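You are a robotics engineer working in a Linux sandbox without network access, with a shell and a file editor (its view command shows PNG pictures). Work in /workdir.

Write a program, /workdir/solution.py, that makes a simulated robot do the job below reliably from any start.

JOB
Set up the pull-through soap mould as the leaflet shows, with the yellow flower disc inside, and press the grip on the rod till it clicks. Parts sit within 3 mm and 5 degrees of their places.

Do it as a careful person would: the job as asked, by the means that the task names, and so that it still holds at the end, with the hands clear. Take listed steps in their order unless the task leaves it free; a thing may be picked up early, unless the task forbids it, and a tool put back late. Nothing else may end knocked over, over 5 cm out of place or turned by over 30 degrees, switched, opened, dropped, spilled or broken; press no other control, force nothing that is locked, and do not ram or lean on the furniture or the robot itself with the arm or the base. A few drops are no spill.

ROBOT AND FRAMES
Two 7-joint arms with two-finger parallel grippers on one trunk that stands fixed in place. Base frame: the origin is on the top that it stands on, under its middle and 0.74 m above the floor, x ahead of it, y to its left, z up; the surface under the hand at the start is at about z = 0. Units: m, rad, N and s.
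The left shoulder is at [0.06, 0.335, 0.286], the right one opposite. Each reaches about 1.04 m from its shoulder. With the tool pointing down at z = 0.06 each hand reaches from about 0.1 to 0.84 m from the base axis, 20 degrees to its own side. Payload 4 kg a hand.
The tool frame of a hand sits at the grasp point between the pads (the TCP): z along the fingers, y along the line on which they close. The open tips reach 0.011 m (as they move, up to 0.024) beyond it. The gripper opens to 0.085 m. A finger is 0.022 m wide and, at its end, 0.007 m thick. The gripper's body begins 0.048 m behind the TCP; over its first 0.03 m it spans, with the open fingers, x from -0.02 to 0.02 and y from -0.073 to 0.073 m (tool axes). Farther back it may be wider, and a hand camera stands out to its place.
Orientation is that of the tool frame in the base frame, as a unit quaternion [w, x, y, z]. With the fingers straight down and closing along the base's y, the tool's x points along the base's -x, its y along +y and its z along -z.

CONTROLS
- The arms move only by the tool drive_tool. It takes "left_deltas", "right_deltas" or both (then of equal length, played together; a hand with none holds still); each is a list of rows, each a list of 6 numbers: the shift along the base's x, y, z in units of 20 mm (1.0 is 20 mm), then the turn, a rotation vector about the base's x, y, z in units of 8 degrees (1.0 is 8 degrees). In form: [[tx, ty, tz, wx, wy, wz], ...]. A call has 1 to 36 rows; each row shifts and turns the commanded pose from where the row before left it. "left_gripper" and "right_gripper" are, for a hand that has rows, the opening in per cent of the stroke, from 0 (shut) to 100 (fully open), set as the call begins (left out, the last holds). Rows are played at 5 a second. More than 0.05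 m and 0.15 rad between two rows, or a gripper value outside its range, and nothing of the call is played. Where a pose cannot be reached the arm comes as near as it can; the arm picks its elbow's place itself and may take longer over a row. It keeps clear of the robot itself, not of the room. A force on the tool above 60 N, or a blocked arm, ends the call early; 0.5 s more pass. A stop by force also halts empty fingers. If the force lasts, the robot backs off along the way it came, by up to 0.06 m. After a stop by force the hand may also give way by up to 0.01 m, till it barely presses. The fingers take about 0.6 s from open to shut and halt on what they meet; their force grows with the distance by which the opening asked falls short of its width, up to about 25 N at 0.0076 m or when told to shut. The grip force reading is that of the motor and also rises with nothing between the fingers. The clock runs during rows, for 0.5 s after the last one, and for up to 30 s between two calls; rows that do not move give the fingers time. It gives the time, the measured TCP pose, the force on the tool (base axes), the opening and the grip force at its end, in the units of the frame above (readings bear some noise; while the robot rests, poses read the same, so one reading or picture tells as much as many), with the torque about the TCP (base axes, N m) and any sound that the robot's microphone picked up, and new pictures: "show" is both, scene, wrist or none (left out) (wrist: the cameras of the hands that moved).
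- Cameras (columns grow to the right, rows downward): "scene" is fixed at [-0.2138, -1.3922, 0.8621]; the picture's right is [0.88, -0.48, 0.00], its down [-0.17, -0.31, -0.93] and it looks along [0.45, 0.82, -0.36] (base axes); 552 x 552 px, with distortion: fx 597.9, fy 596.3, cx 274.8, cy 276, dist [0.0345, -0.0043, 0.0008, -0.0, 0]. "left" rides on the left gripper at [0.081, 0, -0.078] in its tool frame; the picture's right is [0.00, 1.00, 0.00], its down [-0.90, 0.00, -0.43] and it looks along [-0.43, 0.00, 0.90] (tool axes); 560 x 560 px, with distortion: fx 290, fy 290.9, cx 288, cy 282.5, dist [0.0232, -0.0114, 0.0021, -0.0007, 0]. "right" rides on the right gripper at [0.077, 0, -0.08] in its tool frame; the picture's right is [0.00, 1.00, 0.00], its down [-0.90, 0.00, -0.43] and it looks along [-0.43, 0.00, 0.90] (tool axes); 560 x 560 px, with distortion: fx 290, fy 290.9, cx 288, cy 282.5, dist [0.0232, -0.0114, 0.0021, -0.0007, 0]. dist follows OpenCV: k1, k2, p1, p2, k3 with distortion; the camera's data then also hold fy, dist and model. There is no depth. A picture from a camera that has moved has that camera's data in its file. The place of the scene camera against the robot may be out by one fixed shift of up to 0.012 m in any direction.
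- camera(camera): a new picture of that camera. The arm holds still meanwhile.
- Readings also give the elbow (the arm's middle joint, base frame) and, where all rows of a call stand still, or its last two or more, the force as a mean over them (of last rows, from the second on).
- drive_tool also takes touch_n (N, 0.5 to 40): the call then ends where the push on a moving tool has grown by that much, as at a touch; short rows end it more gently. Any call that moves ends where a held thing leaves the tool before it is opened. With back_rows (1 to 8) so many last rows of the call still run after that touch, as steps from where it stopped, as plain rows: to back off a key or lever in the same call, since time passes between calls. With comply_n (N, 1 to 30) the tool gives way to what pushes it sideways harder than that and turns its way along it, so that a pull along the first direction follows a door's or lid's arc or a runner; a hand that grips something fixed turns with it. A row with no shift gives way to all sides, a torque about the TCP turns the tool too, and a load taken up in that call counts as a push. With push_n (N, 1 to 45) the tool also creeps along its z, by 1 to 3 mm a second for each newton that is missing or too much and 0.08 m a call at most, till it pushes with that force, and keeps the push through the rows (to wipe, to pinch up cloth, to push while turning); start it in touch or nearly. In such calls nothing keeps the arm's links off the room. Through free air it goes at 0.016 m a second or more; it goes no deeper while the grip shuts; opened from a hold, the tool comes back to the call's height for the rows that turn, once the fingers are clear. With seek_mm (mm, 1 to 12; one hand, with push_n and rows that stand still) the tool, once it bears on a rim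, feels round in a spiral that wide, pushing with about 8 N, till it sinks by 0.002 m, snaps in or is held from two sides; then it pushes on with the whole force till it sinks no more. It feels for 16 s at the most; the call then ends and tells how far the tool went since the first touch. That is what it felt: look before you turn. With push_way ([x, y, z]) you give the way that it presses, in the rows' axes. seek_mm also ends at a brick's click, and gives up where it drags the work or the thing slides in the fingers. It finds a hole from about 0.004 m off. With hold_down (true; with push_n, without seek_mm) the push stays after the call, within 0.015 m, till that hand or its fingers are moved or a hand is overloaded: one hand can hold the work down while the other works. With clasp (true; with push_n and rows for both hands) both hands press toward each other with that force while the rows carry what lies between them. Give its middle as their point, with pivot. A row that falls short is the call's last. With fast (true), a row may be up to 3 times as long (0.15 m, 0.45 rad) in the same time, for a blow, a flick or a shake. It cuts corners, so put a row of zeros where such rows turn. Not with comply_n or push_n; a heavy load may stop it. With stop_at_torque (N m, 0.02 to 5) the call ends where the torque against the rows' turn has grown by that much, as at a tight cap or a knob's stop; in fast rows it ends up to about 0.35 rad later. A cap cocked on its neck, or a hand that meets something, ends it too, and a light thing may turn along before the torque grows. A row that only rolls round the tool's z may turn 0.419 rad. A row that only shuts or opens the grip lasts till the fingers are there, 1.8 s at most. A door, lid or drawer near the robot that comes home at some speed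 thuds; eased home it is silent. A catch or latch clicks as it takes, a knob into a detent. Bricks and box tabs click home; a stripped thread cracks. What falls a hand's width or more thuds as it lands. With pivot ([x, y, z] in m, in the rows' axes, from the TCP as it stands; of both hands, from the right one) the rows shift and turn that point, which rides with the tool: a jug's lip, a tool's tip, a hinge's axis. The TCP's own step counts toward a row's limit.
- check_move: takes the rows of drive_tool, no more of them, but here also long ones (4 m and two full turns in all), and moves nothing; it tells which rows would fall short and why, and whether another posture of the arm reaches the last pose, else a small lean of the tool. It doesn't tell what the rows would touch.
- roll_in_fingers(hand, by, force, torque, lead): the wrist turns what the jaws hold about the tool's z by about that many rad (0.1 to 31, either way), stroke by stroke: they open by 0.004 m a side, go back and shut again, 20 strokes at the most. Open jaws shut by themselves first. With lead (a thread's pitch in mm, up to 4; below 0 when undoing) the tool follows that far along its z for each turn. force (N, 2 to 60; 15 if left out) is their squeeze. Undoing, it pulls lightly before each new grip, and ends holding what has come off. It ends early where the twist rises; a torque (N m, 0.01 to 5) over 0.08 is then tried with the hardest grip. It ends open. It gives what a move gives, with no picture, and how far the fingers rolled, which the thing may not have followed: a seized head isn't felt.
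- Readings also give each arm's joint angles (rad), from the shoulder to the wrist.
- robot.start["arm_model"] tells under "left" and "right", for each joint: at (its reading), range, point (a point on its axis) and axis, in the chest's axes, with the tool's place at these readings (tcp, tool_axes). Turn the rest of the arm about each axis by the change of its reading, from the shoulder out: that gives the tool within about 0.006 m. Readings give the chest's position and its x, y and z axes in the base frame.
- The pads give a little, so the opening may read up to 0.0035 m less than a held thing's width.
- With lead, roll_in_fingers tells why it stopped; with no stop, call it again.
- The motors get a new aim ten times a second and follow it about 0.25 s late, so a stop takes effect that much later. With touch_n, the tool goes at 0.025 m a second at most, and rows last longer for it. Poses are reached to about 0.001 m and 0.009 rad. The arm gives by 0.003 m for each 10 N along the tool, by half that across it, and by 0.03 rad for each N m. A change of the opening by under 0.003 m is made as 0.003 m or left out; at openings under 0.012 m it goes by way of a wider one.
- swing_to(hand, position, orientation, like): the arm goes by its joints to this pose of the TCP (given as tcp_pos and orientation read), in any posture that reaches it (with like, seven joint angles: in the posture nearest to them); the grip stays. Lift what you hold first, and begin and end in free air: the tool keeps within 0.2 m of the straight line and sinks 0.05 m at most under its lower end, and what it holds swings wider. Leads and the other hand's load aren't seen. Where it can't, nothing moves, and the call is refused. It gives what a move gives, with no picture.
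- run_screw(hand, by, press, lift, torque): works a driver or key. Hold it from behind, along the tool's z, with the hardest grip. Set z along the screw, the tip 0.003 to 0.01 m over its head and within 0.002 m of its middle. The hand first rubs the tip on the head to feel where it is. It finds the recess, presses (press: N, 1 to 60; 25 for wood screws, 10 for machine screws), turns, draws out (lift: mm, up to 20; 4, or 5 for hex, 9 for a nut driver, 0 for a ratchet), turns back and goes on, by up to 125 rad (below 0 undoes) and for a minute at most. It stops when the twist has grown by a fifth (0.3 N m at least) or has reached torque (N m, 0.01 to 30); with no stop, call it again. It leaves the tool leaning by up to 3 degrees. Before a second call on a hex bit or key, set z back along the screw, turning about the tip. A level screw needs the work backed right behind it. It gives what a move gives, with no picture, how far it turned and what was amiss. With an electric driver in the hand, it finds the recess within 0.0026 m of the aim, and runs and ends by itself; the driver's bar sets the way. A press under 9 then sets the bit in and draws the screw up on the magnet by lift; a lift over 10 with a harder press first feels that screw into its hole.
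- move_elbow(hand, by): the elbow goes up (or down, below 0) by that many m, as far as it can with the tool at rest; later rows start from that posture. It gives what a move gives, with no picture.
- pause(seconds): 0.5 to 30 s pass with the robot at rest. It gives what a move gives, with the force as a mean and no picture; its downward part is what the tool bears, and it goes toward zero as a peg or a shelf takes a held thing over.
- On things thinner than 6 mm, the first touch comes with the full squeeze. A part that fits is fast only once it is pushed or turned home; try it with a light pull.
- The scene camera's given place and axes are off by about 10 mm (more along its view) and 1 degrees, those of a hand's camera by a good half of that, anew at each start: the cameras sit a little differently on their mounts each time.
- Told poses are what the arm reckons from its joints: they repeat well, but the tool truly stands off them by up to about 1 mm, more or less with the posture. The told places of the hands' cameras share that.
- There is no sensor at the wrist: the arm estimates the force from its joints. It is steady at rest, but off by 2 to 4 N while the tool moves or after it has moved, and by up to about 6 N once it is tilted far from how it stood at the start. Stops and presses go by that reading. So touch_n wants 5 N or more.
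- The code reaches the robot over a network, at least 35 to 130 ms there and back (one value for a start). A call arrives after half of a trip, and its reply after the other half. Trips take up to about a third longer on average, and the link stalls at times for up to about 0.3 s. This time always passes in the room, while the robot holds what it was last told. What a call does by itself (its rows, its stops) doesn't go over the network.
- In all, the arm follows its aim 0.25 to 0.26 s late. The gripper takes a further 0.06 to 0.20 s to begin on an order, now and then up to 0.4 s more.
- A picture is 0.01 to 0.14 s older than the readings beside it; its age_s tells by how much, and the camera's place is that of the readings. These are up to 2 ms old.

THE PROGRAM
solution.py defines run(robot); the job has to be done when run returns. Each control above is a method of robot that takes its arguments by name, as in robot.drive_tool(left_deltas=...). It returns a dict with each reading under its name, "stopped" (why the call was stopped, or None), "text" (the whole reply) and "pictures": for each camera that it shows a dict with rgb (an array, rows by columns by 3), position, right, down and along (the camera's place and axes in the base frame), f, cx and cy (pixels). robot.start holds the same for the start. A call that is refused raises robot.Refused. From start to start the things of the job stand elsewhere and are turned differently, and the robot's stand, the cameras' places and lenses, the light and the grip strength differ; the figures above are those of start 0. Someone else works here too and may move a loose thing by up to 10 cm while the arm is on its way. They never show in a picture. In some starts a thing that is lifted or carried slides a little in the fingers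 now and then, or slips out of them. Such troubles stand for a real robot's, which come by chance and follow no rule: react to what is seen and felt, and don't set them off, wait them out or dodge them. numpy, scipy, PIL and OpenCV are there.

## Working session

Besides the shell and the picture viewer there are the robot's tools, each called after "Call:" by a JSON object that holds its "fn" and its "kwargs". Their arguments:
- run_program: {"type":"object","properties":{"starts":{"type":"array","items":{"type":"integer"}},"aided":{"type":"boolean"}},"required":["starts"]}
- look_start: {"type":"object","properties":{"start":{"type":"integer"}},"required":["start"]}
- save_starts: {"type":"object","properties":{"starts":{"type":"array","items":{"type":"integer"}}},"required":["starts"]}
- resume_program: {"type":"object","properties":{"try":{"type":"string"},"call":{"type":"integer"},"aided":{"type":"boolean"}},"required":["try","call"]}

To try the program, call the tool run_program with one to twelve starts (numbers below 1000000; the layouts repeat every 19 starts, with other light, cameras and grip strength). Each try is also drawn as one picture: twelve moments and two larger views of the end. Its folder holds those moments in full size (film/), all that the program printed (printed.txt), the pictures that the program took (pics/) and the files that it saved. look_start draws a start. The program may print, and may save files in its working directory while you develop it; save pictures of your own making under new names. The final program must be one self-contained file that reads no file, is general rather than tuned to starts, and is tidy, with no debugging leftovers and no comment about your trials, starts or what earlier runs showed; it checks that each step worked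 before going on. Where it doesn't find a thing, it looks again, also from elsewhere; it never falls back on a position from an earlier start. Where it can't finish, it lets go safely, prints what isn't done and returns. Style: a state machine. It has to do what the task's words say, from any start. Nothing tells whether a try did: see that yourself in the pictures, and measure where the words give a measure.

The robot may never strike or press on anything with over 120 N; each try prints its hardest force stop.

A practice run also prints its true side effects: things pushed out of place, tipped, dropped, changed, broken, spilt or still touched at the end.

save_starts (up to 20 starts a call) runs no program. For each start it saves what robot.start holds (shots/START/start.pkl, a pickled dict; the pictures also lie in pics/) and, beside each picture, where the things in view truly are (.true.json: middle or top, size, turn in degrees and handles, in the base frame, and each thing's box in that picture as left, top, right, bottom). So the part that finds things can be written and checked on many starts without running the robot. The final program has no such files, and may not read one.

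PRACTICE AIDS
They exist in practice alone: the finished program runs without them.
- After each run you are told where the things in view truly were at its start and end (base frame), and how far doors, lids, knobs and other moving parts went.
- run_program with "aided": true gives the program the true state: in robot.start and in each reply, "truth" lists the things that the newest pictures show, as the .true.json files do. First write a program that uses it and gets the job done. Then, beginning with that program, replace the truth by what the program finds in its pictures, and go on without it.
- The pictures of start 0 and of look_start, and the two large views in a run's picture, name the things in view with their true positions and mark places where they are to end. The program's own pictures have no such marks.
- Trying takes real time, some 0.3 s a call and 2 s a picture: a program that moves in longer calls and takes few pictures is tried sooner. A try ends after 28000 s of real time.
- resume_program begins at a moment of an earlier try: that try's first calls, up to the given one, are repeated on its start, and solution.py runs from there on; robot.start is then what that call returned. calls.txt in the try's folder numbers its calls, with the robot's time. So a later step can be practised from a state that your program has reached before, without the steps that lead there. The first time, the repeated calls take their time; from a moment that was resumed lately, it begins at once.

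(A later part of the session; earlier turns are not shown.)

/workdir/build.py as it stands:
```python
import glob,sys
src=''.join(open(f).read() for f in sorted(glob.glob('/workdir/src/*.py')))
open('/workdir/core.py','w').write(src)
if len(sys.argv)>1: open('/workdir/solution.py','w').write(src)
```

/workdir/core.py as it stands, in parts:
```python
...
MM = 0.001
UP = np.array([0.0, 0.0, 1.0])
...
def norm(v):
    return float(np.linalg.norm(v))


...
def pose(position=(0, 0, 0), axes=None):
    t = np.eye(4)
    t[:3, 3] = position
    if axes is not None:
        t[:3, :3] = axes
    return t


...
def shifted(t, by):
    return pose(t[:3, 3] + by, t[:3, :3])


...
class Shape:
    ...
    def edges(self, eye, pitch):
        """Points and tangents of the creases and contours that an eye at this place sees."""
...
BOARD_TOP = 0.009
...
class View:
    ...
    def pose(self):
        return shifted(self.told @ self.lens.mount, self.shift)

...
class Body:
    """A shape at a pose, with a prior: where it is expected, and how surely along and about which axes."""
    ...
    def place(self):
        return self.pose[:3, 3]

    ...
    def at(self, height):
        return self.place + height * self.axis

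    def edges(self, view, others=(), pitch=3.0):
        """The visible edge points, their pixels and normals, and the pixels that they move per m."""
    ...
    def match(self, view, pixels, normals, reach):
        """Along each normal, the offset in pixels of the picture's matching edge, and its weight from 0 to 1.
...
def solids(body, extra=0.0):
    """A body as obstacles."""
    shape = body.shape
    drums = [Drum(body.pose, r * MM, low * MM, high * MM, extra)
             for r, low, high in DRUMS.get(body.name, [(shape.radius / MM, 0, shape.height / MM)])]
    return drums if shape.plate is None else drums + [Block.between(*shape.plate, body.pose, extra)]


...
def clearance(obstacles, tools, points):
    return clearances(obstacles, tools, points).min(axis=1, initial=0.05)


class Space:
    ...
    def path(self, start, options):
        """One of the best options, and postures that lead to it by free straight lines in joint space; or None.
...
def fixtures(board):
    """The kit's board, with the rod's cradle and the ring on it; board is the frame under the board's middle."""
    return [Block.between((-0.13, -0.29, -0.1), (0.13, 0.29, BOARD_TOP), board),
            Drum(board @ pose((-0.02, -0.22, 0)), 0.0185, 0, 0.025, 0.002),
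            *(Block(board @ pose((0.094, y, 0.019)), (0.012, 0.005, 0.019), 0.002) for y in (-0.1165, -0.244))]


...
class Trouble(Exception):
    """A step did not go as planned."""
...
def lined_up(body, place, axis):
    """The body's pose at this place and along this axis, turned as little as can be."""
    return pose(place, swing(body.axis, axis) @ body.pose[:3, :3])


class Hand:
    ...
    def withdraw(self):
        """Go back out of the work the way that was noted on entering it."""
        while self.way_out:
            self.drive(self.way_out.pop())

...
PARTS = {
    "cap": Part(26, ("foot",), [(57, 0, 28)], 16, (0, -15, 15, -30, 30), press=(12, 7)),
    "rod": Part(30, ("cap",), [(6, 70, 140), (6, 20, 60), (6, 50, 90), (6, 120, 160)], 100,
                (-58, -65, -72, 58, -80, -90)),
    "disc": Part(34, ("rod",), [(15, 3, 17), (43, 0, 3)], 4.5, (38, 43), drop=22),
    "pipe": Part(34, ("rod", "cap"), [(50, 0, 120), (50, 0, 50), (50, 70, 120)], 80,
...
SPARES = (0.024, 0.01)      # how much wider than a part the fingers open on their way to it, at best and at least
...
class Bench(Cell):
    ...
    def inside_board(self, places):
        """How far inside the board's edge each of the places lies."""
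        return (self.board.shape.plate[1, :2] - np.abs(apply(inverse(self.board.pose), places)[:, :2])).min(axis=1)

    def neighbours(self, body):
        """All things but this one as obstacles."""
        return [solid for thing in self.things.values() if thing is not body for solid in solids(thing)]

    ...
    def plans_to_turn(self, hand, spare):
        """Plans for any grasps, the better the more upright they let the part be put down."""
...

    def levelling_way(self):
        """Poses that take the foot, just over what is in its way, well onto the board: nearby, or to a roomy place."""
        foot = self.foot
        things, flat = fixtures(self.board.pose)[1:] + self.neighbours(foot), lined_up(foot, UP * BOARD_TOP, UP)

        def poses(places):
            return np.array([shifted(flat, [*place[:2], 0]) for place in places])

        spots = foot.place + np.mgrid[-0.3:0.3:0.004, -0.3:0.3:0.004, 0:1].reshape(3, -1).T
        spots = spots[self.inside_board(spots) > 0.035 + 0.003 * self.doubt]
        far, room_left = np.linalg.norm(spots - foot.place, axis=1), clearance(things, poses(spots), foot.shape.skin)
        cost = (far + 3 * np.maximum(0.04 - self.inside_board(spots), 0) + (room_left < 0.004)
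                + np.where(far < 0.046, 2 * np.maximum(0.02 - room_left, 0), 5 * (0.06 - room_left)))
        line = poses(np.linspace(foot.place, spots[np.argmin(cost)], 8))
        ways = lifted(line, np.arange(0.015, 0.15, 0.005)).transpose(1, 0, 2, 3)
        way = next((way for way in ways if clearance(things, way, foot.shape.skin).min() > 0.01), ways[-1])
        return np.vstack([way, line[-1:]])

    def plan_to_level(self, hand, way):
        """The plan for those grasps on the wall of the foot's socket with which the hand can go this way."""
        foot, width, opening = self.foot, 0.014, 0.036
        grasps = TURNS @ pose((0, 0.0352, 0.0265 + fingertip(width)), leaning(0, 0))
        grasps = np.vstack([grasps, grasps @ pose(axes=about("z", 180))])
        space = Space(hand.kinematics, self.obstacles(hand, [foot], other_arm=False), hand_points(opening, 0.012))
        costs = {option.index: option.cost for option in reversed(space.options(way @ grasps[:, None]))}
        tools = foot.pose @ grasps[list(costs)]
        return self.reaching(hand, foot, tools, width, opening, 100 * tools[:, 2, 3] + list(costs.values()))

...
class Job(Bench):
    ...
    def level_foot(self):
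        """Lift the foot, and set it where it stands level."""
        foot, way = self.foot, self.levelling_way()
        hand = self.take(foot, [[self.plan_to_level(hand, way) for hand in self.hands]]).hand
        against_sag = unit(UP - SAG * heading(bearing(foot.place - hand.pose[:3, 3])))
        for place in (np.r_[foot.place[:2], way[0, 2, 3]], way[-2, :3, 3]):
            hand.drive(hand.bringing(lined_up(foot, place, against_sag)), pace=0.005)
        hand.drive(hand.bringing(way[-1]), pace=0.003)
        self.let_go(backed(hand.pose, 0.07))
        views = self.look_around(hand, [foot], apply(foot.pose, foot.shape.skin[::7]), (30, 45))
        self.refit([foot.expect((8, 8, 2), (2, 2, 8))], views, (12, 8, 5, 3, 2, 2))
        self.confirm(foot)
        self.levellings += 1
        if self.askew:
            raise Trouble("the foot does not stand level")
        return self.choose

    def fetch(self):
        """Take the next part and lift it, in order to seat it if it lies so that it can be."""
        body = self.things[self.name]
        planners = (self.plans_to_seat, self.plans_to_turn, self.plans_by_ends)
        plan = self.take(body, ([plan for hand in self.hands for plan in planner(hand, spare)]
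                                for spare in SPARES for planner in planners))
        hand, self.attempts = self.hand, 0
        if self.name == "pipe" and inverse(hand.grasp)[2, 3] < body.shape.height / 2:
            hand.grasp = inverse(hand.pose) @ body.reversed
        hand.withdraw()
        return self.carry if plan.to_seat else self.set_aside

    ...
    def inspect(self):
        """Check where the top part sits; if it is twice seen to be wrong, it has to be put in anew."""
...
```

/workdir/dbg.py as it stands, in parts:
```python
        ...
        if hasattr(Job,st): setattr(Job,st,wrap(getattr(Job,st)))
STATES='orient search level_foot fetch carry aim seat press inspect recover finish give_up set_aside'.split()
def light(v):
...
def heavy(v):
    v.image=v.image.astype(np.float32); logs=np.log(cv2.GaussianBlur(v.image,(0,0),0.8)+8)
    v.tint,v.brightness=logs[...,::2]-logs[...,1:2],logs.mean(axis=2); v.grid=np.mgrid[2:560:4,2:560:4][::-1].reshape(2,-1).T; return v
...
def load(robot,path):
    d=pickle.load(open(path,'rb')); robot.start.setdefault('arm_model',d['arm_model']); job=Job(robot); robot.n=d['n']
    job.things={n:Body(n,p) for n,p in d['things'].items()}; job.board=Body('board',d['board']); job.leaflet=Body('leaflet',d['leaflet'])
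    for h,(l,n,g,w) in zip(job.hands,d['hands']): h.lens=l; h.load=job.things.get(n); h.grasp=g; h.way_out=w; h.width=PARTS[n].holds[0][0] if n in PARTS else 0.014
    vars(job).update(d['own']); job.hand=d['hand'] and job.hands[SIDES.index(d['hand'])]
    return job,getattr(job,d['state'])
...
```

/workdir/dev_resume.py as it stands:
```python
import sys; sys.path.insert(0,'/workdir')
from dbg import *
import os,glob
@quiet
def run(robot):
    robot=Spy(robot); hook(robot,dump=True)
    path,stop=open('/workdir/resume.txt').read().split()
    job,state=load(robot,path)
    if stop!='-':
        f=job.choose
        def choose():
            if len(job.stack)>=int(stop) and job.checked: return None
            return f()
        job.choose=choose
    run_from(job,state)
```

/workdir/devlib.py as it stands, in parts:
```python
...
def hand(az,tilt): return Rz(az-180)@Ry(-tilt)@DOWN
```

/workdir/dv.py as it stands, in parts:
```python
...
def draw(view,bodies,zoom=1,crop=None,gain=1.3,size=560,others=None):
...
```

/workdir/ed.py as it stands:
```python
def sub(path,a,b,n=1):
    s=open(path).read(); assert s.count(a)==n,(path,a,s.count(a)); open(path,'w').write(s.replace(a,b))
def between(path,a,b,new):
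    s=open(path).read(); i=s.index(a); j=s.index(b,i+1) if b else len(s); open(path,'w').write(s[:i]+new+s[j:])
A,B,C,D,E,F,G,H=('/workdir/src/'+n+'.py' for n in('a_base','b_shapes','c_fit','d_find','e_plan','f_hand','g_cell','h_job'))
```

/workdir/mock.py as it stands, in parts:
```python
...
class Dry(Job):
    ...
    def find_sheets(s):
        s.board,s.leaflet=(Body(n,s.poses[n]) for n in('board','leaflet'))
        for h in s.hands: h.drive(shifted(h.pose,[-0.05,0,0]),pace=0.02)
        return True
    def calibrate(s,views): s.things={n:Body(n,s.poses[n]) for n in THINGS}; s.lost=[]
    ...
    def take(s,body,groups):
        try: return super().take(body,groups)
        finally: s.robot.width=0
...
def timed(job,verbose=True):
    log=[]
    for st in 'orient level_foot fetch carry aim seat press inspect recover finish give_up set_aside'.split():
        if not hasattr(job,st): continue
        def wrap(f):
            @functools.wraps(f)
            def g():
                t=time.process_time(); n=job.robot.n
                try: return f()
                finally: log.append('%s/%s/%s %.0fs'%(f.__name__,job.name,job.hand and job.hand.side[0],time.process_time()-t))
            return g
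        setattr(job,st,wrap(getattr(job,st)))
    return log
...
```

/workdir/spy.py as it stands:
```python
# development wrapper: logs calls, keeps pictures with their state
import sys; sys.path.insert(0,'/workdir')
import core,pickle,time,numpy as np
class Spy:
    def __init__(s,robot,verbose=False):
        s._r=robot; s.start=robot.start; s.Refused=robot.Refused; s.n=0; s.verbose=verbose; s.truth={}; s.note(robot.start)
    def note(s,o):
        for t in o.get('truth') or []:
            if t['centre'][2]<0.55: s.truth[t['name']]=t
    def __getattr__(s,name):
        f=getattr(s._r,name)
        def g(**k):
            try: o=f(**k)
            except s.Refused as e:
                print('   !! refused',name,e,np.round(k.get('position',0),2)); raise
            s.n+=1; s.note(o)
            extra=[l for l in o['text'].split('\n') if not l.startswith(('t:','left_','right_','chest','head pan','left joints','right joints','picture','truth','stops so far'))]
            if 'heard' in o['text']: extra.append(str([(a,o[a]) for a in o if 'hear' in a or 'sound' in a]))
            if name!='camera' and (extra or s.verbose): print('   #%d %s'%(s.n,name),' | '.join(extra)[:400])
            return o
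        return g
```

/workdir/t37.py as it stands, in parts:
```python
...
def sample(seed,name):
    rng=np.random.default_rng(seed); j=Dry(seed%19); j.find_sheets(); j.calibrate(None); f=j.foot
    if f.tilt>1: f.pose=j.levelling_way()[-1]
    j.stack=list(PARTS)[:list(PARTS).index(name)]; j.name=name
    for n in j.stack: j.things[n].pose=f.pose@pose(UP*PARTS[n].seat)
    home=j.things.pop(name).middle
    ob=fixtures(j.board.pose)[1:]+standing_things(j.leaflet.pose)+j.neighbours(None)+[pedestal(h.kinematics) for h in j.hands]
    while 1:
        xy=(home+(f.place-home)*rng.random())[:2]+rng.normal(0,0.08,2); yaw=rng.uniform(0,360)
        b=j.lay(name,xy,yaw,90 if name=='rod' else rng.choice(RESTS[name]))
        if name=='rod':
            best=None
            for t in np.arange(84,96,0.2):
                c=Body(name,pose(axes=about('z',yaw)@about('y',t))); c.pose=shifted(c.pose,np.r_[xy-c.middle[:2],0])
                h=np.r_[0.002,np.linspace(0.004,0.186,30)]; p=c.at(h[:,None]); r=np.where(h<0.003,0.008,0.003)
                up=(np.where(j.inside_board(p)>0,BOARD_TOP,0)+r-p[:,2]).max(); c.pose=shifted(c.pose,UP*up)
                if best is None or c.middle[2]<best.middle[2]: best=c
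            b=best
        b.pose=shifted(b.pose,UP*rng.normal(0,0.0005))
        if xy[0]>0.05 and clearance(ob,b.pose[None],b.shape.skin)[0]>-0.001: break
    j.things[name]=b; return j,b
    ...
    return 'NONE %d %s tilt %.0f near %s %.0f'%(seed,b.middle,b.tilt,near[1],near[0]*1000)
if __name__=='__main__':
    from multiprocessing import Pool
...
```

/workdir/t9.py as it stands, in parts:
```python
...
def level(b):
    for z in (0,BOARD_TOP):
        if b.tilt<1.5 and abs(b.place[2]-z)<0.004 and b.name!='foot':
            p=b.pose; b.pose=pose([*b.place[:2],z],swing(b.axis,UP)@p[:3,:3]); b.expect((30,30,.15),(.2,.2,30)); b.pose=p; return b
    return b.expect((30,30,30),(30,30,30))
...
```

```bash
cd /workdir && python3 - <<'EOF'
import glob,cv2,numpy as np
L=sorted(glob.glob('/workdir/runs/048_start134/pics/*left.png')); print([p[-12:] for p in L])
L=L[-12:][:4]
ims=[cv2.convertScaleAbs(cv2.imread(p),alpha=1.4) for p in L]
cv2.imwrite('/tmp/v.png',np.vstack([np.hstack(ims[:2]),np.hstack(ims[2:])]))
EOF
grep -l "level_foot" runs/*/log.txt runs/*/printed.txt | head -40; grep -h "level_foot (" runs/*/log.txt runs/*/printed.txt | sort | uniq -c
```

```text
['043_left.png', '045_left.png', '046_left.png', '047_left.png', '048_left.png', '049_left.png', '051_left.png', '052_left.png', '053_left.png', '054_left.png', '055_left.png', '057_left.png']
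runs/019_start12/log.txt
runs/027_start1/log.txt
runs/027_start12/log.txt
runs/027_start8/log.txt
runs/028_start58/log.txt
runs/028_start70/log.txt
runs/028_start75/log.txt
runs/029_start58/log.txt
runs/029_start75/log.txt
runs/030_start12/log.txt
runs/030_start58/log.txt
runs/032_start58/log.txt
runs/032_start84/log.txt
runs/032_start88/log.txt
runs/032_start89/log.txt
runs/032_start94/log.txt
runs/044_start58/log.txt
runs/047_start134/log.txt
runs/027_start1/printed.txt
runs/028_start58/printed.txt
runs/030_start58/printed.txt
runs/032_start88/printed.txt
runs/043_start58/printed.txt
runs/046_start134/printed.txt
runs/047_start134/printed.txt
     20 level_foot (cap): the foot does not stand level
      2 level_foot (cap): the foot is not where it was
     11 level_foot (cap): the foot slipped out of the fingers
```

View /tmp/v.png

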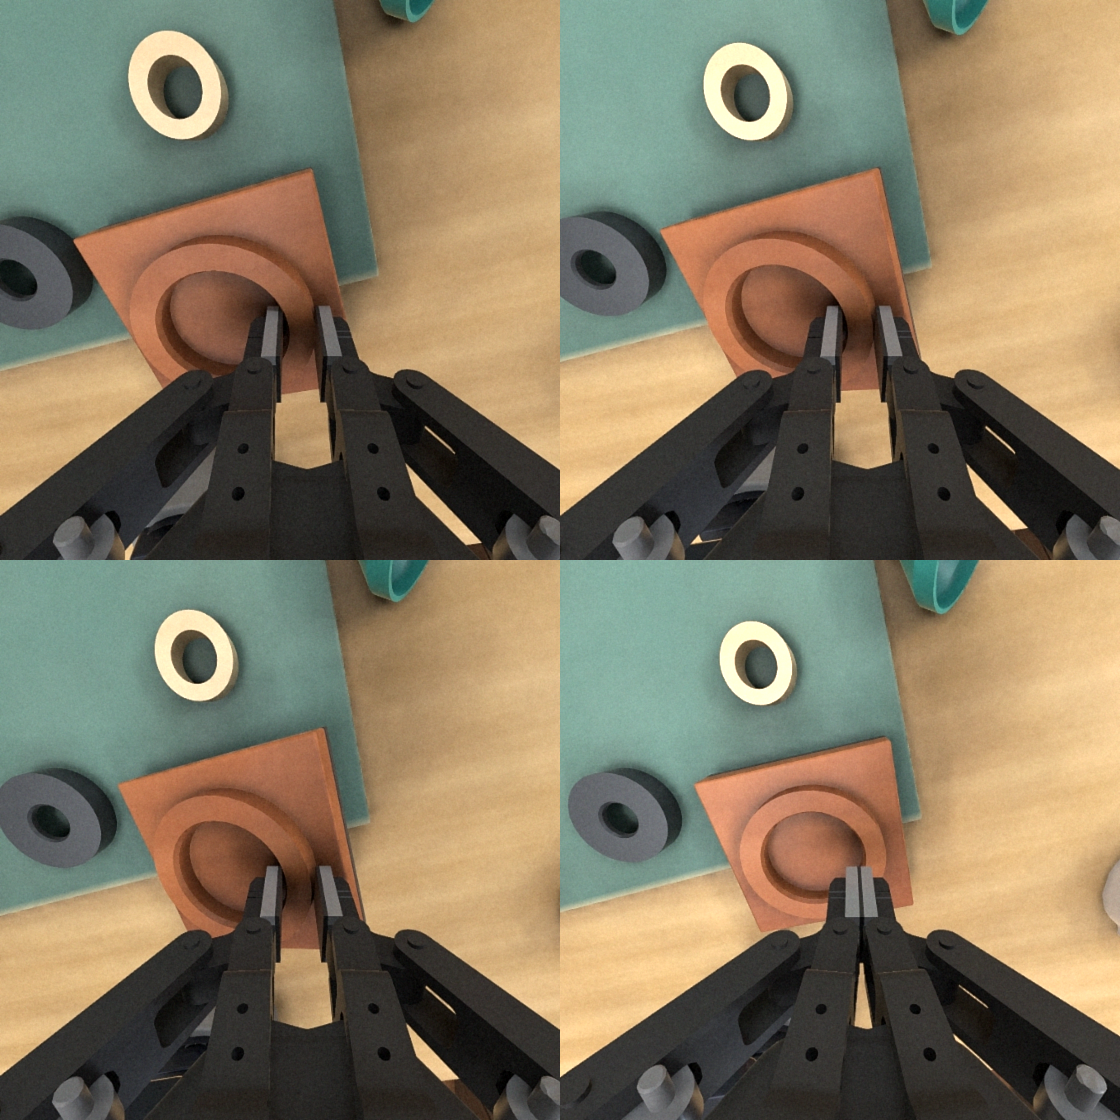

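```bash
cd /workdir && export OMP_NUM_THREADS=1 OPENBLAS_NUM_THREADS=1 && cat t30.py; python3 - <<'EOF'
from ed import *
import inspect; print(inspect.getsource(between))
s=open(H).read()
a=s.index('    def levelling_way(self):'); b=s.index('    def plan_to_level(')
s=s[:a]+'''    def levelling_way(self):
        """Poses that take the foot well onto the board, and the names of the parts that are in their way.

        Held by one side, the foot may sag till it drags, so it is lifted only a little, and over nothing.
        """
        foot = self.foot
        flat = lined_up(foot, np.r_[foot.place[:2], BOARD_TOP], UP)
        shifts = np.mgrid[-0.14:0.14:0.004, -0.14:0.14:0.004, 0:1].reshape(3, -1).T
        shifts = shifts[self.inside_board(foot.place + shifts) > 0.035 + 0.002 * self.levellings]
        if not len(shifts):
            raise Trouble("the foot is too far from the board")
        lines = np.array([[shifted(flat, share * shift) for share in np.linspace(0, 1, 5)] for shift in shifts])

        def crowding(obstacles):
            rooms = np.array([clearance(obstacles, step, foot.shape.skin) for step in lines.transpose(1, 0, 2, 3)])
            blocked = (rooms[-1] < 0.004) | (rooms.min(axis=0) < np.minimum(rooms[0] - MM, 0.004))
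            return blocked + 2 * np.maximum(0.02 - rooms[-1], 0)

        parts = {name: crowding(solids(body)) for name, body in self.things.items() if name in PARTS}
        others = [solid for name in ("star", "wheel") if name in self.things for solid in solids(self.things[name])]
        best = np.argmin(np.linalg.norm(shifts, axis=1) + crowding(fixtures(self.board.pose)[1:] + others)
                         + 3 * np.maximum(0.04 - self.inside_board(foot.place + shifts), 0)
                         + np.minimum(list(parts.values()), 0.05 + 0.02 * self.doubt).sum(axis=0))
        way = np.vstack([shifted(line, 0.015 * UP)[None] for line in lines[best]] + [lines[best, -1:]])
        return way, [name for name, costs in parts.items() if costs[best] >= 1]

'''+s[b:]
open(H,'w').write(s)
sub(H,'''        """Lift the foot, and set it where it stands level."""
        foot, way = self.foot, self.levelling_way()
''','''        """Lift the foot, and set it where it stands level."""
        foot, (way, blocking) = self.foot, self.levelling_way()
        if blocking:
            self.name = blocking[0]
            return self.clear_way
''',1)
sub(H,'''    def fetch(self):
''','''    def clear_way(self):
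        """Take up a part that is in the foot's way."""
        self.take(self.things[self.name],
                  ([plan for hand in self.hands for plan in self.plans_to_turn(hand, spare)] for spare in SPARES))
        self.hand.withdraw()
        return self.set_aside

    def fetch(self):
''',1)
EOF
python3 build.py; sed -i "s/orient search level_foot fetch/orient search level_foot clear_way fetch/" dbg.py; sed -i "s/orient level_foot fetch/orient level_foot clear_way fetch/" mock.py; sed -i 's/f.pose=j.levelling_way()\[-1\]/f.pose=j.levelling_way()[0][-1]/' t37.py
cat > t38.py <<'EOF'
from mock import *
for L in (1,8,12,13,18):
    j=Dry(L); j.find_sheets(); j.calibrate(None)
    for k in range(2):
        t=time.time(); way,bl=j.levelling_way(); e=way[-1]
        print(L,j.foot.place,'->',e[:3,3],bl,'inside %.0f'%(1000*j.inside_board(e[None,:3,3])[0]),'room fix %.0f things %.0f'%tuple(1000*clearance(o,e[None],j.foot.shape.skin)[0] for o in (fixtures(j.board.pose)[1:],j.neighbours(j.foot))),'%.1fs'%(time.time()-t))
        if not bl: break
        del j.things[bl[0]]; j.doubt+=1
EOF
python3 t38.py
```

```text
from mock import *
for L in (1,8,12,13,18):
    j=Dry(L); j.find_sheets(); j.calibrate(None)
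    t0=time.time(); w=j.levelling_way(); f=j.foot
    print(L,'from',f.place,'tilt %.1f'%f.tilt,'inside %.3f'%j.inside_board(f.place[None])[0],'to',w[-1,:3,3],'dist %.3f'%norm((w[-1,:3,3]-f.place)[:2]),'lift %.3f'%(w[0,2,3]-BOARD_TOP),'%.1fs'%(time.time()-t0))
    j.park(j.hands[1]); j.park(j.hands[0])
    try: j.level_foot(); print('   ',j.hand.side,j.foot.place)
    except Trouble as e: print('   trouble',e)
def between(path,a,b,new):
    s=open(path).read(); i=s.index(a); j=s.index(b,i+1) if b else len(s); open(path,'w').write(s[:i]+new+s[j:])

1 [ 0.17  -0.074  0.007] -> [0.198 0.01  0.009] ['collar'] inside 40 room fix 21 things -3 0.4s
1 [ 0.17  -0.074  0.007] -> [0.198 0.01  0.009] [] inside 40 room fix 21 things 50 0.3s
8 [0.211 0.061 0.007] -> [0.235 0.061 0.009] [] inside 41 room fix 50 things 48 0.6s
12 [0.147 0.081 0.007] -> [0.195 0.081 0.009] [] inside 40 room fix 50 things 23 0.4s
13 [0.217 0.118 0.007] -> [0.245 0.118 0.009] [] inside 42 room fix 50 things 34 0.5s
18 [0.208 0.19  0.007] -> [0.244 0.19  0.009] [] inside 41 room fix 50 things 22 0.5s
```

```bash
cd /workdir && echo "/workdir/runs/047_start134/s0226.pkl 2" > resume.txt && cp dev_resume.py solution.py
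```

```text
(no output)
```

Call:
{"fn": "resume_program", "kwargs": {"try": "047_start134", "call": 226}}

```text
start 134: the program ran to its end; ended at 1050 s after 201 calls; force stops 0; side effects: wj column rod on the floor; picture: runs/049_start134/film.png
truly, at the start (base frame, m): column mould foot middle [0.17, -0.073, 0.027], turned 91.0 degrees; mould end cap middle [0.357, 0.213, 0.023], turned 165.0 degrees; pull rod middle [0.38, -0.039, 0.032], turned 1.0 degrees; flower pattern disc middle [0.282, 0.321, 0.018], turned 2.0 degrees; mould pipe middle [0.382, 0.419, 0.069], turned 94.0 degrees; guide collar middle [0.21, 0.027, 0.018], turned -94.0 degrees; pouring spout middle [0.302, -0.174, 0.019], turned 50.0 degrees; rod grip middle [0.361, 0.118, 0.022], turned -176.0 degrees; leaflet middle [0.53, 0.135, 0.133], turned -90.0 degrees; column mould kit board middle [0.282, 0.137, 0.018], turned -89.0 degrees; star pattern disc middle [0.235, 0.239, 0.018], turned -89.0 degrees; wheel pattern disc middle [0.232, 0.383, 0.018], turned -89.0 degrees
truly, at the end (base frame, m): column mould foot middle [0.199, -0.024, 0.028], turned 67.0 degrees; mould end cap middle [0.199, -0.024, 0.049], turned -157.0 degrees; pull rod middle [-0.197, 0.225, -0.734], turned -69.0 degrees; flower pattern disc middle [0.282, 0.321, 0.018], turned 2.0 degrees; mould pipe middle [0.382, 0.419, 0.069], turned 94.0 degrees; guide collar middle [0.218, 0.068, 0.018], turned -86.0 degrees; pouring spout middle [0.318, -0.182, 0.019], turned 2.0 degrees; rod grip middle [0.361, 0.118, 0.022], turned -176.0 degrees; wheel pattern disc middle [0.232, 0.383, 0.018], turned -89.0 degrees; star pattern disc middle [0.235, 0.239, 0.018], turned -89.0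 degrees
aim (rod): the rod caught on its way down
aim (rod): the rod caught on its way down
aim (rod): the rod caught on its way down
aim (rod): the rod is upside down in the hand
seat (rod): the rod caught on the cap
carry (rod): the rod slipped out of the fingers
carry (rod): there is no free way for the right arm
carry (rod): the rod slipped out of the fingers
Not done: the rod, disc, pipe, collar, spout, grip.
```

```bash
cd /workdir && python3 build.py 1; cut -c1-220 $(ls -d runs/049*)/log.txt | head -80
```

```text
== recover rod right #226 t578 real 0
== search rod right #230 t582 real 3
== fetch rod right #246 t630 real 46
  fit1 #252 | rod d[-0.2 1.3 -0.1] 0.6° t96.2 s0.34/228
  fit2 #254 | rod d[0.3 -0.9 -0.1] 0.1° t96.3 s0.38/279
  fit3 #256 | rod d[-0.2 -0.2 -0.1] 0.2° t96.4 s0.38/260
== carry rod right #259 t661 real 72
== aim rod right #263 t676 real 91
  among4 #269 | rod d[1.7 1.0 -7.4] 1.1° t1.5 s0.28/427
  fit5 #269 | cap d[-0.8 -1.3 -0.2] 0.3° t0.8 s0.60/311
  fit6 #269 | rod d[-0.2 0.8 0.6] 0.8° t0.7 s0.21/231 | cap d[-0.3 -0.2 -0.0] 0.1° t0.8 s0.57/313
   #270 drive_tool stopped in row 2 (right hand): the force on the tool changed by as much as was asked; the commanded pose now lies on the row's line, as far along as the tool got
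aim (rod): the rod caught on its way down
== recover rod right #270 t693 real 151
== carry rod right #276 t707 real 202
== aim rod right #278 t710 real 208
  among7 #284 | rod d[7.8 -8.4 -1.8] 5.4° t5.1 s0.35/389
  fit8 #284 | cap d[-0.5 -0.4 -0.2] 0.1° t0.3 s0.72/326
  fit9 #284 | rod d[-0.5 -0.7 0.4] 1.1° t5.2 s0.24/215 | cap d[0.3 0.7 0.2] 0.1° t0.2 s0.67/329
   #286 drive_tool stopped in row 1 (right hand): the force on the tool changed by as much as was asked; the commanded pose now lies on the row's line, as far along as the tool got
aim (rod): the rod caught on its way down
== recover rod right #286 t726 real 241
== carry rod right #292 t736 real 252
== aim rod right #293 t738 real 254
  among10 #301 | rod d[6.0 -6.9 6.9] 1.8° t1.7 s0.33/349
  fit11 #301 | cap d[-0.4 -0.3 -0.1] 0.2° t0.4 s0.72/323
  fit12 #301 | rod d[-0.6 0.1 0.2] 0.1° t1.8 s0.26/187 | cap d[-0.0 0.2 0.1] 0.1° t0.2 s0.67/325
   #302 drive_tool stopped in row 3 (right hand): the force on the tool changed by as much as was asked; the commanded pose now lies on the row's line, as far along as the tool got
aim (rod): the rod caught on its way down
== recover rod right #302 t757 real 280
== carry rod right #309 t768 real 294
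== aim rod right #310 t770 real 296
  among13 #317 | rod d[0.4 -0.1 -0.4] 179.1° t179.0 s0.31/358
  fit14 #317 | cap d[0.1 -0.9 -0.1] 0.2° t0.5 s0.70/297
  fit15 #317 | rod d[-0.3 -0.7 -0.5] 0.3° t178.8 s0.25/157 | cap d[0.1 0.1 0.0] 0.1° t0.4 s0.60/297
aim (rod): the rod is upside down in the hand
== recover rod right #317 t786 real 317
== carry rod right #324 t804 real 338
== set_aside rod right #324 t804 real 338
== recover rod right #331 t824 real 363
== search rod right #335 t828 real 366
== fetch rod right #353 t885 real 410
  fit16 #357 | rod d[-1.6 1.2 -0.1] 0.3° t90.5 s0.54/191
  fit17 #359 | rod d[-0.4 -0.2 -0.1] 0.1° t90.6 s0.53/229
  fit18 #361 | rod d[1.4 -0.7 0.1] 0.0° t90.6 s0.59/251
== carry rod left #364 t906 real 429
== aim rod left #368 t917 real 443
  among19 #374 | rod d[0.1 0.9 -7.2] 0.9° t0.6 s0.60/430
  fit20 #374 | cap d[-0.2 1.7 -0.1] 0.3° t0.3 s0.68/316
  fit21 #374 | rod d[-0.0 -0.8 0.5] 0.3° t0.5 s0.54/264 | cap d[0.3 -0.5 0.1] 0.1° t0.3 s0.58/316
== seat rod left #378 t938 real 470
   #379 drive_tool stopped in row 7 (left hand): the force on the tool changed by as much as was asked; the commanded pose now lies on the row's line, as far along as the tool got
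seat (rod): the rod caught on the cap
== recover rod left #379 t940 real 473
== carry rod left #384 t948 real 483
   #385 swing_to heard: thud | stopped (left hand): the held thing left the tool; the commanded pose is now the measured one | [('heard', 'thud')]
carry (rod): the rod slipped out of the fingers
== recover rod left #386 t953 real 488
== search rod left #390 t957 real 491
== fetch rod left #401 t991 real 520
  fit22 #406 | rod d[-0.2 -0.2 -0.0] 0.1° t89.7 s0.37/218
  fit23 #408 | rod d[0.0 -0.2 -0.0] 0.1° t89.8 s0.44/264
  fit24 #410 | rod d[0.0 -0.0 -0.1] 0.1° t89.9 s0.41/289
== carry rod right #413 t1017 real 542
carry (rod): there is no free way for the right arm
== recover rod right #413 t1017 real 546
== carry rod right #416 t1024 real 554
   !! refused swing_to it found no way there; nothing moved [0.25 0.26 0.53]
   #421 swing_to heard: thud | stopped (right hand): the held thing left the tool; the commanded pose is now the measured one | [('heard', 'thud')]
   #422 drive_tool heard: thud | [('heard', 'thud')]
carry (rod): the rod slipped out of the fingers
== give_up rod right #422 t1039 real 573
Not done: the rod, disc, pipe, collar, spout, grip.
```

```bash
cd /workdir/runs/049_start134 && python3 - <<'EOF'
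import glob,cv2,numpy as np
L=['fit001_0','fit003_0','fit006_0','fit006_1','fit021_0','fit021_1']
ims=[cv2.imread(p+'.jpg') for p in L]
cv2.imwrite('/tmp/v.png',np.vstack([np.hstack(ims[:3]),np.hstack(ims[3:])]))
EOF
ls pics | grep png | tr '\n' ' '
```

```text
274_right.png 276_right.png 278_right.png 289_left.png 296_right.png 298_right.png 300_right.png 311_left.png 313_left.png 314_right.png 327_left.png 329_left.png 330_right.png 342_left.png 347_left.png 348_right.png 360_left.png 363_left.png 364_right.png 398_left.png 400_left.png 403_left.png 407_left.png 409_left.png 411_left.png 421_right.png 424_right.png 425_left.png 446_right.png 448_right.png 453_right.png 458_right.png 460_right.png 462_right.png 
```

View /tmp/v.png

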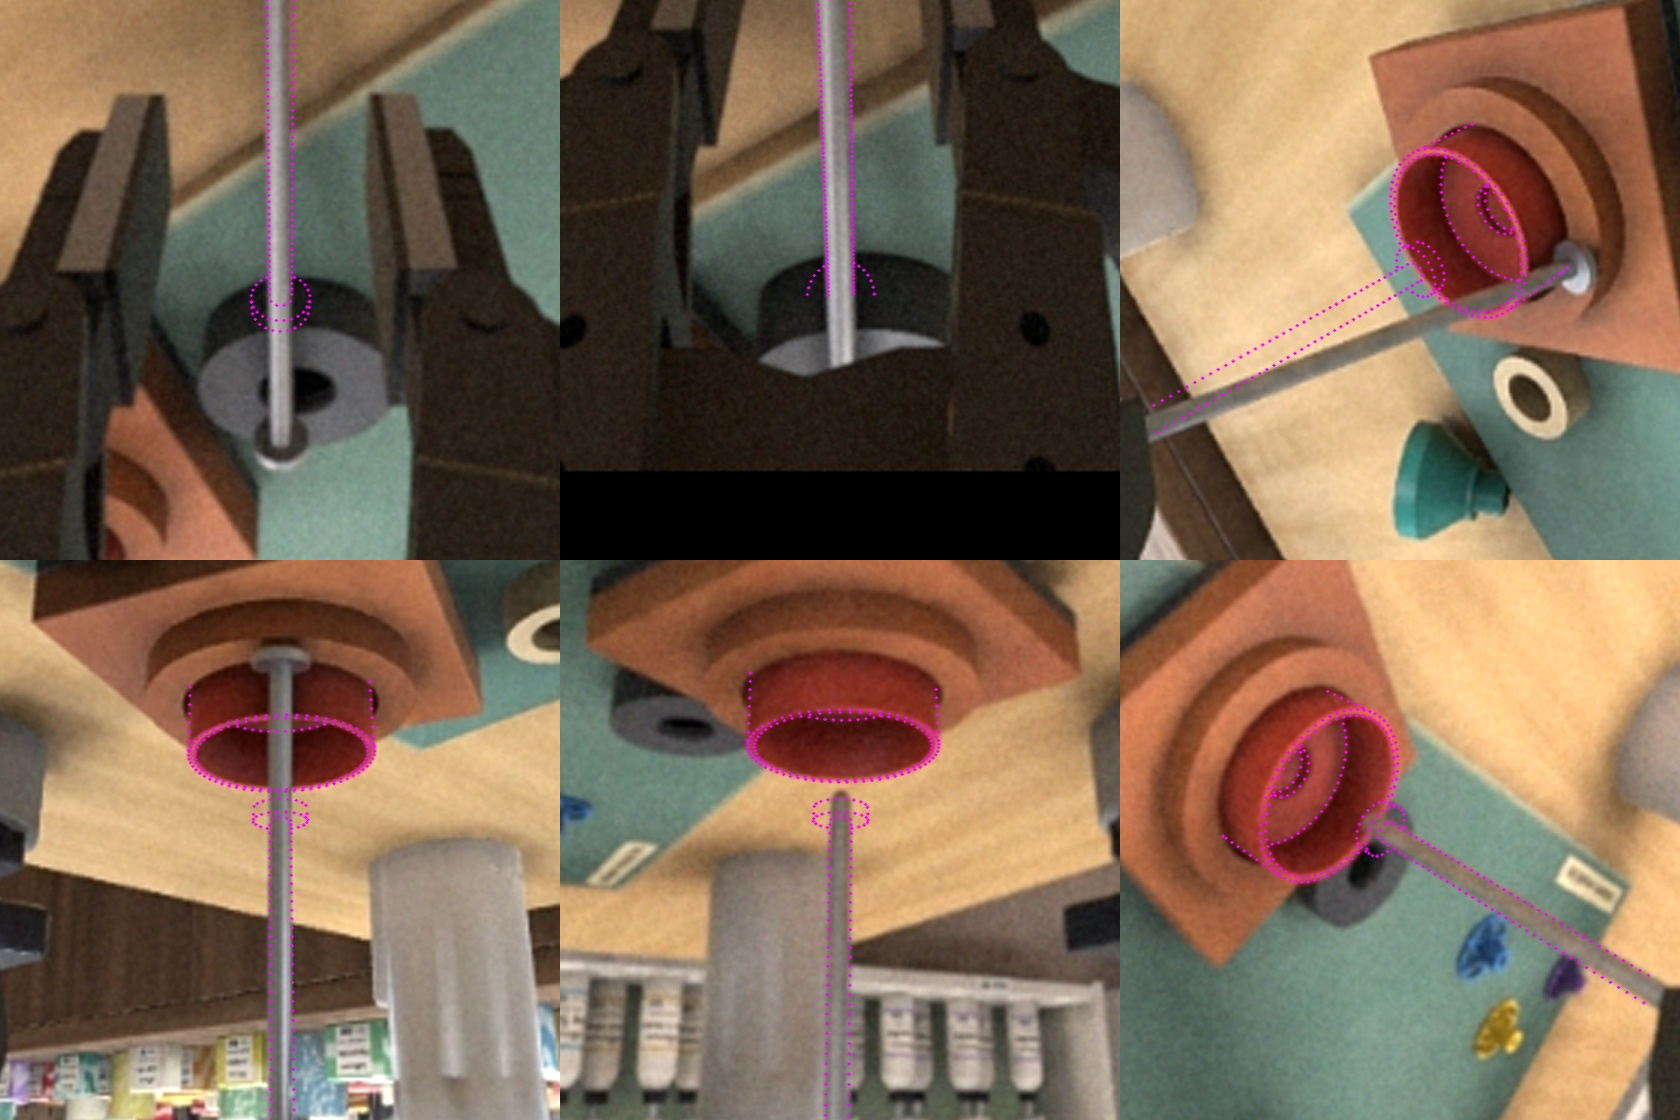

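```bash
cd /workdir && export OMP_NUM_THREADS=1 OPENBLAS_NUM_THREADS=1 && sed -n 1,86p src/b_shapes.py; cat > t39.py <<'EOF'
import sys; sys.path.insert(0,'/workdir')
from dbg import *
import glob
out=[]
for p in sorted(glob.glob('/workdir/runs/0[234]*/fit*.pkl')):
    try: d=pickle.load(open(p,'rb'))
    except Exception as e: continue
    if d['names']==['rod','cap'] and isinstance(d['views'][0].screens,list): out.append(p)
pickle.dump(out,open('/tmp/rodcap.pkl','wb')); print(len(out),[p[14:] for p in out])
EOF
time python3 t39.py
```

```text
# ----------------------------------------------------------------------------
# The things' shapes and colours
# ----------------------------------------------------------------------------

def box_entry(origin, rays, half):
    """The multiple of each ray at which it enters a box about zero; infinite where it misses."""
    a, b = (-half - origin) / (rays + 1e-12), (half - origin) / (rays + 1e-12)
    enter, leave = np.minimum(a, b).max(axis=-1), np.maximum(a, b).min(axis=-1)
    return np.where((enter < leave) & (enter > 0), enter, np.inf)


class Shape:
    """A solid turned about z from outlines of (radius, height), and a plate between two corners; all in mm."""

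    def __init__(self, *outlines, plate=None):
        rings = [np.array(o, float) * MM for o in outlines] or [np.zeros((0, 2))]
        self.a = np.vstack(rings)
        self.b = np.vstack([np.roll(r, -1, axis=0) for r in rings])
        self.plate = None if plate is None else np.array(plate) * MM
        self.skin = self.surface(0.015, 12)
        self.height, self.radius = self.skin[:, 2].max(), np.hypot(*self.skin[:, :2].T).max()

    def surface(self, pitch, spokes, inset=0.0):
        """Points on the outer walls and the plate, so many m inside them."""
        ring = np.array([heading(a) for a in np.arange(spokes) * 360 / spokes])
        points = [ring * (r - min(inset, r)) + z * UP for a, b in zip(self.a, self.b) if b[1] > a[1]
                  for r, z in np.linspace(a, b, int((b[1] - a[1]) / pitch) + 2)]
        if self.plate is not None:
            half = np.ptp(self.plate, axis=0) / 2
            pitch = max(pitch, half.max() / 6)
            points.append(box_points(pose(self.plate.mean(axis=0)), np.maximum(half - inset, 0), pitch))
        return np.vstack(points)

    def hit(self, origin, rays):
        """The least multiple of each ray from the origin that meets the solid."""
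        (r0, z0), (r1, z1) = self.a.T, self.b.T
        dr, dz = r1 - r0, z1 - z0
        flat = np.abs(dz) < 1e-9
        slope = dr / np.where(flat, 1, dz)
        at_origin = r0 + slope * (origin[2] - z0)
        d = rays[:, :, None]
        a = d[:, 0] ** 2 + d[:, 1] ** 2 - (slope * d[:, 2]) ** 2
        b = origin[0] * d[:, 0] + origin[1] * d[:, 1] - at_origin * slope * d[:, 2]
        c = origin[0] ** 2 + origin[1] ** 2 - at_origin ** 2
        with np.errstate(invalid="ignore", divide="ignore"):
            root = np.sqrt(b * b - a * c)
            t = np.where(flat, (z0 - origin[2]) / d[:, 2], np.stack([(-b - root) / a, (-b + root) / a]))
            share = np.where(flat, (np.hypot(origin[0] + t * d[:, 0], origin[1] + t * d[:, 1]) - r0) / dr,
                             (origin[2] + t * d[:, 2] - z0) / dz)
        first = np.where((share >= 0) & (share <= 1) & (t > 0), t, np.inf).min(axis=(0, 2), initial=np.inf)
        if self.plate is not None:
            first = np.minimum(first, box_entry(origin - self.plate.mean(axis=0), rays, np.ptp(self.plate, axis=0) / 2))
        return first

    def edges(self, eye, pitch):
        """Points and tangents of the creases and contours that an eye at this place sees."""
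        points, tangents = [], []

        def line(u, v):
            n = int(norm(v - u) / pitch)
            points.append(u + (v - u) * ((np.arange(n) + 0.5) / max(n, 1))[:, None])
            tangents.append(np.tile(unit(v - u), (n, 1)))

        for (r, z), (r1, z1) in zip(self.a, self.b):
            if r > 0:
                t = np.linspace(0, 2 * np.pi, max(8, int(2 * np.pi * r / pitch)), endpoint=False)
                points.append(np.stack([r * np.cos(t), r * np.sin(t), np.full(len(t), z)], axis=1))
                tangents.append(np.stack([-np.sin(t), np.cos(t), 0 * t], axis=1))
            if z1 > z:
                cosine = (r + (r1 - r) / (z1 - z) * (eye[2] - z)) / max(np.hypot(*eye[:2]), 1e-9)
                for side in (-1, 1) if abs(cosine) < 1 else ():
                    out = heading(bearing(eye) + side * np.degrees(np.arccos(cosine)))
                    line(r * out + z * UP, r1 * out + z1 * UP)
        if self.plate is not None:
            for u, v in itertools.combinations(np.array(list(itertools.product(*self.plate.T))), 2):
                if (u == v).sum() == 2:
                    line(u, v)
        points, tangents = np.vstack(points), np.vstack(tangents)
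        distance = np.linalg.norm(points - eye, axis=1)
        seen = self.hit(eye, (points - eye) / distance[:, None]) > distance - 0.3 * MM
        return points[seen], tangents[seen]


DISC = Shape([(3.4, 0), (7.5, 0), (7.5, 17), (3.4, 17)], [(19.2, 0), (21.5, 0), (21.5, 3), (19.2, 3)])
45 ['020_start2/fit015.pkl', '020_start5/fit015.pkl', '024_start10/fit015.pkl', '024_start2/fit017.pkl', '024_start5/fit015.pkl', '024_start7/fit015.pkl', '027_start0/fit015.pkl', '027_start12/fit019.pkl', '027_start15/fit015.pkl', '027_start17/fit015.pkl', '027_start3/fit015.pkl', '027_start4/fit015.pkl', '027_start8/fit019.pkl', '028_start58/fit020.pkl', '028_start63/fit018.pkl', '028_start66/fit015.pkl', '028_start68/fit024.pkl', '028_start70/fit019.pkl', '028_start71/fit018.pkl', '028_start72/fit015.pkl', '028_start73/fit015.pkl', '028_start75/fit019.pkl', '029_start58/fit019.pkl', '029_start63/fit018.pkl', '029_start68/fit021.pkl', '029_start75/fit019.pkl', '029_start78/fit021.pkl', '029_start81/fit015.pkl', '029_start83/fit015.pkl', '029_start86/fit015.pkl', '029_start86/fit018.pkl', '032_start58/fit019.pkl', '032_start63/fit018.pkl', '032_start82/fit015.pkl', '032_start82/fit018.pkl', '032_start84/fit019.pkl', '032_start87/fit015.pkl', '032_start88/fit020.pkl', '032_start89/fit019.pkl', '032_start94/fit019.pkl', '049_start134/fit006.pkl', '049_start134/fit009.pkl', '049_start134/fit012.pkl', '049_start134/fit015.pkl', '049_start134/fit021.pkl']
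real	0m17.778s
user	0m1.520s
sys	0m2.321s
```

```bash
cd /workdir && export OMP_NUM_THREADS=1 OPENBLAS_NUM_THREADS=1 && cat > t40.py <<'EOF'
import sys; sys.path.insert(0,'/workdir')
from dbg import *
def profile(rod,views,others,by):
    S=[]
    for end in (rod.pose,rod.reversed):
        row=[]
        for b in by:
            r=copy.copy(rod); r.pose=end@pose(UP*b); sh=hd=n=0
            for v in views:
                e=r.edges(v,others)
                if e is None: continue
                w=r.match(v,e[1],e[2],2)[1]; head=(e[0]-r.place)@r.axis<0.0045
                sh+=(w[~head]-0.25).sum(); hd+=(w[head]-0.25).sum(); n+=head.sum()
            row.append((sh,hd,n))
        S.append(row)
    return np.array(S)
def one(p):
    d=pickle.load(open(p,'rb')); views=[heavy(v) for v in d['views']]; things=[Body(n,q) for n,q in d['things'].items()]
    rod=next(b for b in things if b.name=='rod'); by=np.arange(-0.06,0.0601,0.002); t=time.time()
    S=profile(rod,views,things,by); T=S[...,0]+S[...,1]; k=np.unravel_index(T.argmax(),T.shape); m=len(by)//2
    far=T[0][np.abs(by)>0.005].max()
    return '%-28s best %d %+.0f  T0 %.0f (shaft %.0f head %.0f/%d) far %.0f rev %.0f at %+.0f  %.1fs'%(p[14:],k[0],by[k[1]]*1000,T[0,m],*S[0,m],far,T[1].max(),by[T[1].argmax()]*1000,time.time()-t)
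if __name__=='__main__':
    from multiprocessing import Pool
    for o in Pool(2).imap(one,pickle.load(open('/tmp/rodcap.pkl','rb'))[6:]): print(o)
EOF
time python3 t40.py
```

```text
027_start0/fit015.pkl        best 0 +0  T0 86 (shaft 61 head 25/71) far 54 rev 60 at -2  0.7s
027_start12/fit019.pkl       best 0 +0  T0 86 (shaft 66 head 20/66) far 63 rev 69 at +2  0.6s
027_start15/fit015.pkl       best 0 +0  T0 54 (shaft 36 head 18/64) far 40 rev 39 at +2  0.6s
027_start17/fit015.pkl       best 0 +0  T0 115 (shaft 90 head 25/67) far 80 rev 86 at +0  0.7s
027_start3/fit015.pkl        best 0 +0  T0 91 (shaft 68 head 23/67) far 65 rev 70 at +4  0.6s
027_start4/fit015.pkl        best 0 +0  T0 75 (shaft 50 head 25/67) far 43 rev 50 at +4  0.7s
027_start8/fit019.pkl        best 0 +0  T0 92 (shaft 73 head 19/67) far 74 rev 72 at +2  0.6s
028_start58/fit020.pkl       best 0 -4  T0 68 (shaft 66 head 2/67) far 78 rev 75 at +6  0.6s
028_start63/fit018.pkl       best 1 +2  T0 34 (shaft 33 head 1/68) far 38 rev 42 at +2  0.7s
028_start66/fit015.pkl       best 0 +0  T0 86 (shaft 63 head 24/67) far 61 rev 68 at +2  0.6s
028_start68/fit024.pkl       best 1 +2  T0 49 (shaft 51 head -2/70) far 50 rev 60 at +2  0.7s
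028_start70/fit019.pkl       best 0 +4  T0 64 (shaft 61 head 3/64) far 65 rev 61 at -4  0.7s
028_start71/fit018.pkl       best 0 +0  T0 41 (shaft 27 head 13/75) far 25 rev 29 at +2  0.6s
028_start72/fit015.pkl       best 0 +0  T0 84 (shaft 52 head 32/83) far 49 rev 52 at +2  0.7s
028_start73/fit015.pkl       best 0 +0  T0 99 (shaft 75 head 23/76) far 62 rev 73 at -2  0.7s
028_start75/fit019.pkl       best 0 +0  T0 79 (shaft 57 head 22/71) far 65 rev 58 at +2  0.7s
029_start58/fit019.pkl       best 0 +0  T0 86 (shaft 61 head 25/67) far 58 rev 66 at +2  0.6s
029_start63/fit018.pkl       best 0 +0  T0 97 (shaft 65 head 32/75) far 62 rev 66 at +4  0.7s
029_start68/fit021.pkl       best 0 +0  T0 76 (shaft 57 head 19/65) far 65 rev 64 at +2  0.6s
029_start75/fit019.pkl       best 0 +0  T0 87 (shaft 63 head 24/66) far 68 rev 63 at +4  0.7s
029_start78/fit021.pkl       best 0 +0  T0 82 (shaft 57 head 26/66) far 50 rev 54 at -6  0.6s
029_start81/fit015.pkl       best 0 +0  T0 58 (shaft 40 head 19/73) far 40 rev 40 at +4  0.7s
029_start83/fit015.pkl       best 0 +0  T0 69 (shaft 47 head 21/74) far 42 rev 47 at -2  0.6s
029_start86/fit015.pkl       best 0 -4  T0 42 (shaft 35 head 7/64) far 38 rev 39 at +2  0.6s
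029_start86/fit018.pkl       best 0 +0  T0 33 (shaft 10 head 23/71) far 5 rev 11 at +2  0.6s
032_start58/fit019.pkl       best 0 +0  T0 74 (shaft 58 head 16/68) far 52 rev 60 at +2  0.6s
032_start63/fit018.pkl       best 0 +0  T0 110 (shaft 80 head 30/71) far 79 rev 83 at +4  0.6s
032_start82/fit015.pkl       best 0 +0  T0 56 (shaft 41 head 15/65) far 40 rev 41 at -2  0.6s
032_start82/fit018.pkl       best 0 -2  T0 33 (shaft 27 head 6/64) far 27 rev 31 at +0  0.6s
032_start84/fit019.pkl       best 0 +0  T0 49 (shaft 34 head 15/66) far 39 rev 40 at +2  0.6s
032_start87/fit015.pkl       best 0 +0  T0 87 (shaft 61 head 26/74) far 67 rev 63 at +4  0.6s
032_start88/fit020.pkl       best 0 +0  T0 41 (shaft 30 head 11/70) far 30 rev 32 at +4  0.6s
032_start89/fit019.pkl       best 0 +0  T0 50 (shaft 33 head 17/65) far 29 rev 35 at -8  0.6s
032_start94/fit019.pkl       best 0 +0  T0 90 (shaft 69 head 21/64) far 64 rev 73 at +4  0.6s
049_start134/fit006.pkl      best 1 +60  T0 8 (shaft 12 head -4/68) far 28 rev 28 at +60  0.6s
049_start134/fit009.pkl      best 1 -44  T0 -3 (shaft 2 head -6/66) far 11 rev 11 at -44  0.6s
049_start134/fit012.pkl      best 0 -40  T0 1 (shaft 9 head -8/67) far 8 rev 8 at -6  0.6s
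049_start134/fit015.pkl      best 0 -24  T0 -1 (shaft -1 head 0/0) far 11 rev 11 at +44  0.6s
049_start134/fit021.pkl      best 0 -18  T0 69 (shaft 71 head -2/69) far 79 rev 79 at +4  0.6s
real	0m13.469s
user	0m25.786s
sys	0m0.175s
```

```bash
cd /workdir && export OMP_NUM_THREADS=1 OPENBLAS_NUM_THREADS=1 && python3 - <<'EOF'
import sys; sys.path.insert(0,'/workdir')
from dbg import *
rows=[]
for p in ['028_start58/fit020','028_start63/fit018','028_start68/fit024','028_start70/fit019','029_start86/fit015','032_start82/fit018']:
    d=pickle.load(open('/workdir/runs/%s.pkl'%p,'rb')); views=[heavy(v) for v in d['views']]; things=[Body(n,q) for n,q in d['things'].items()]
    rod=next(b for b in things if b.name=='rod')
    rows.append(np.vstack([draw(v,[rod],4,rod.at(0.005),size=280,others=things) for v in views]))
cv2.imwrite('/tmp/v.png',np.hstack(rows))
EOF
```

```text
(no output)
```

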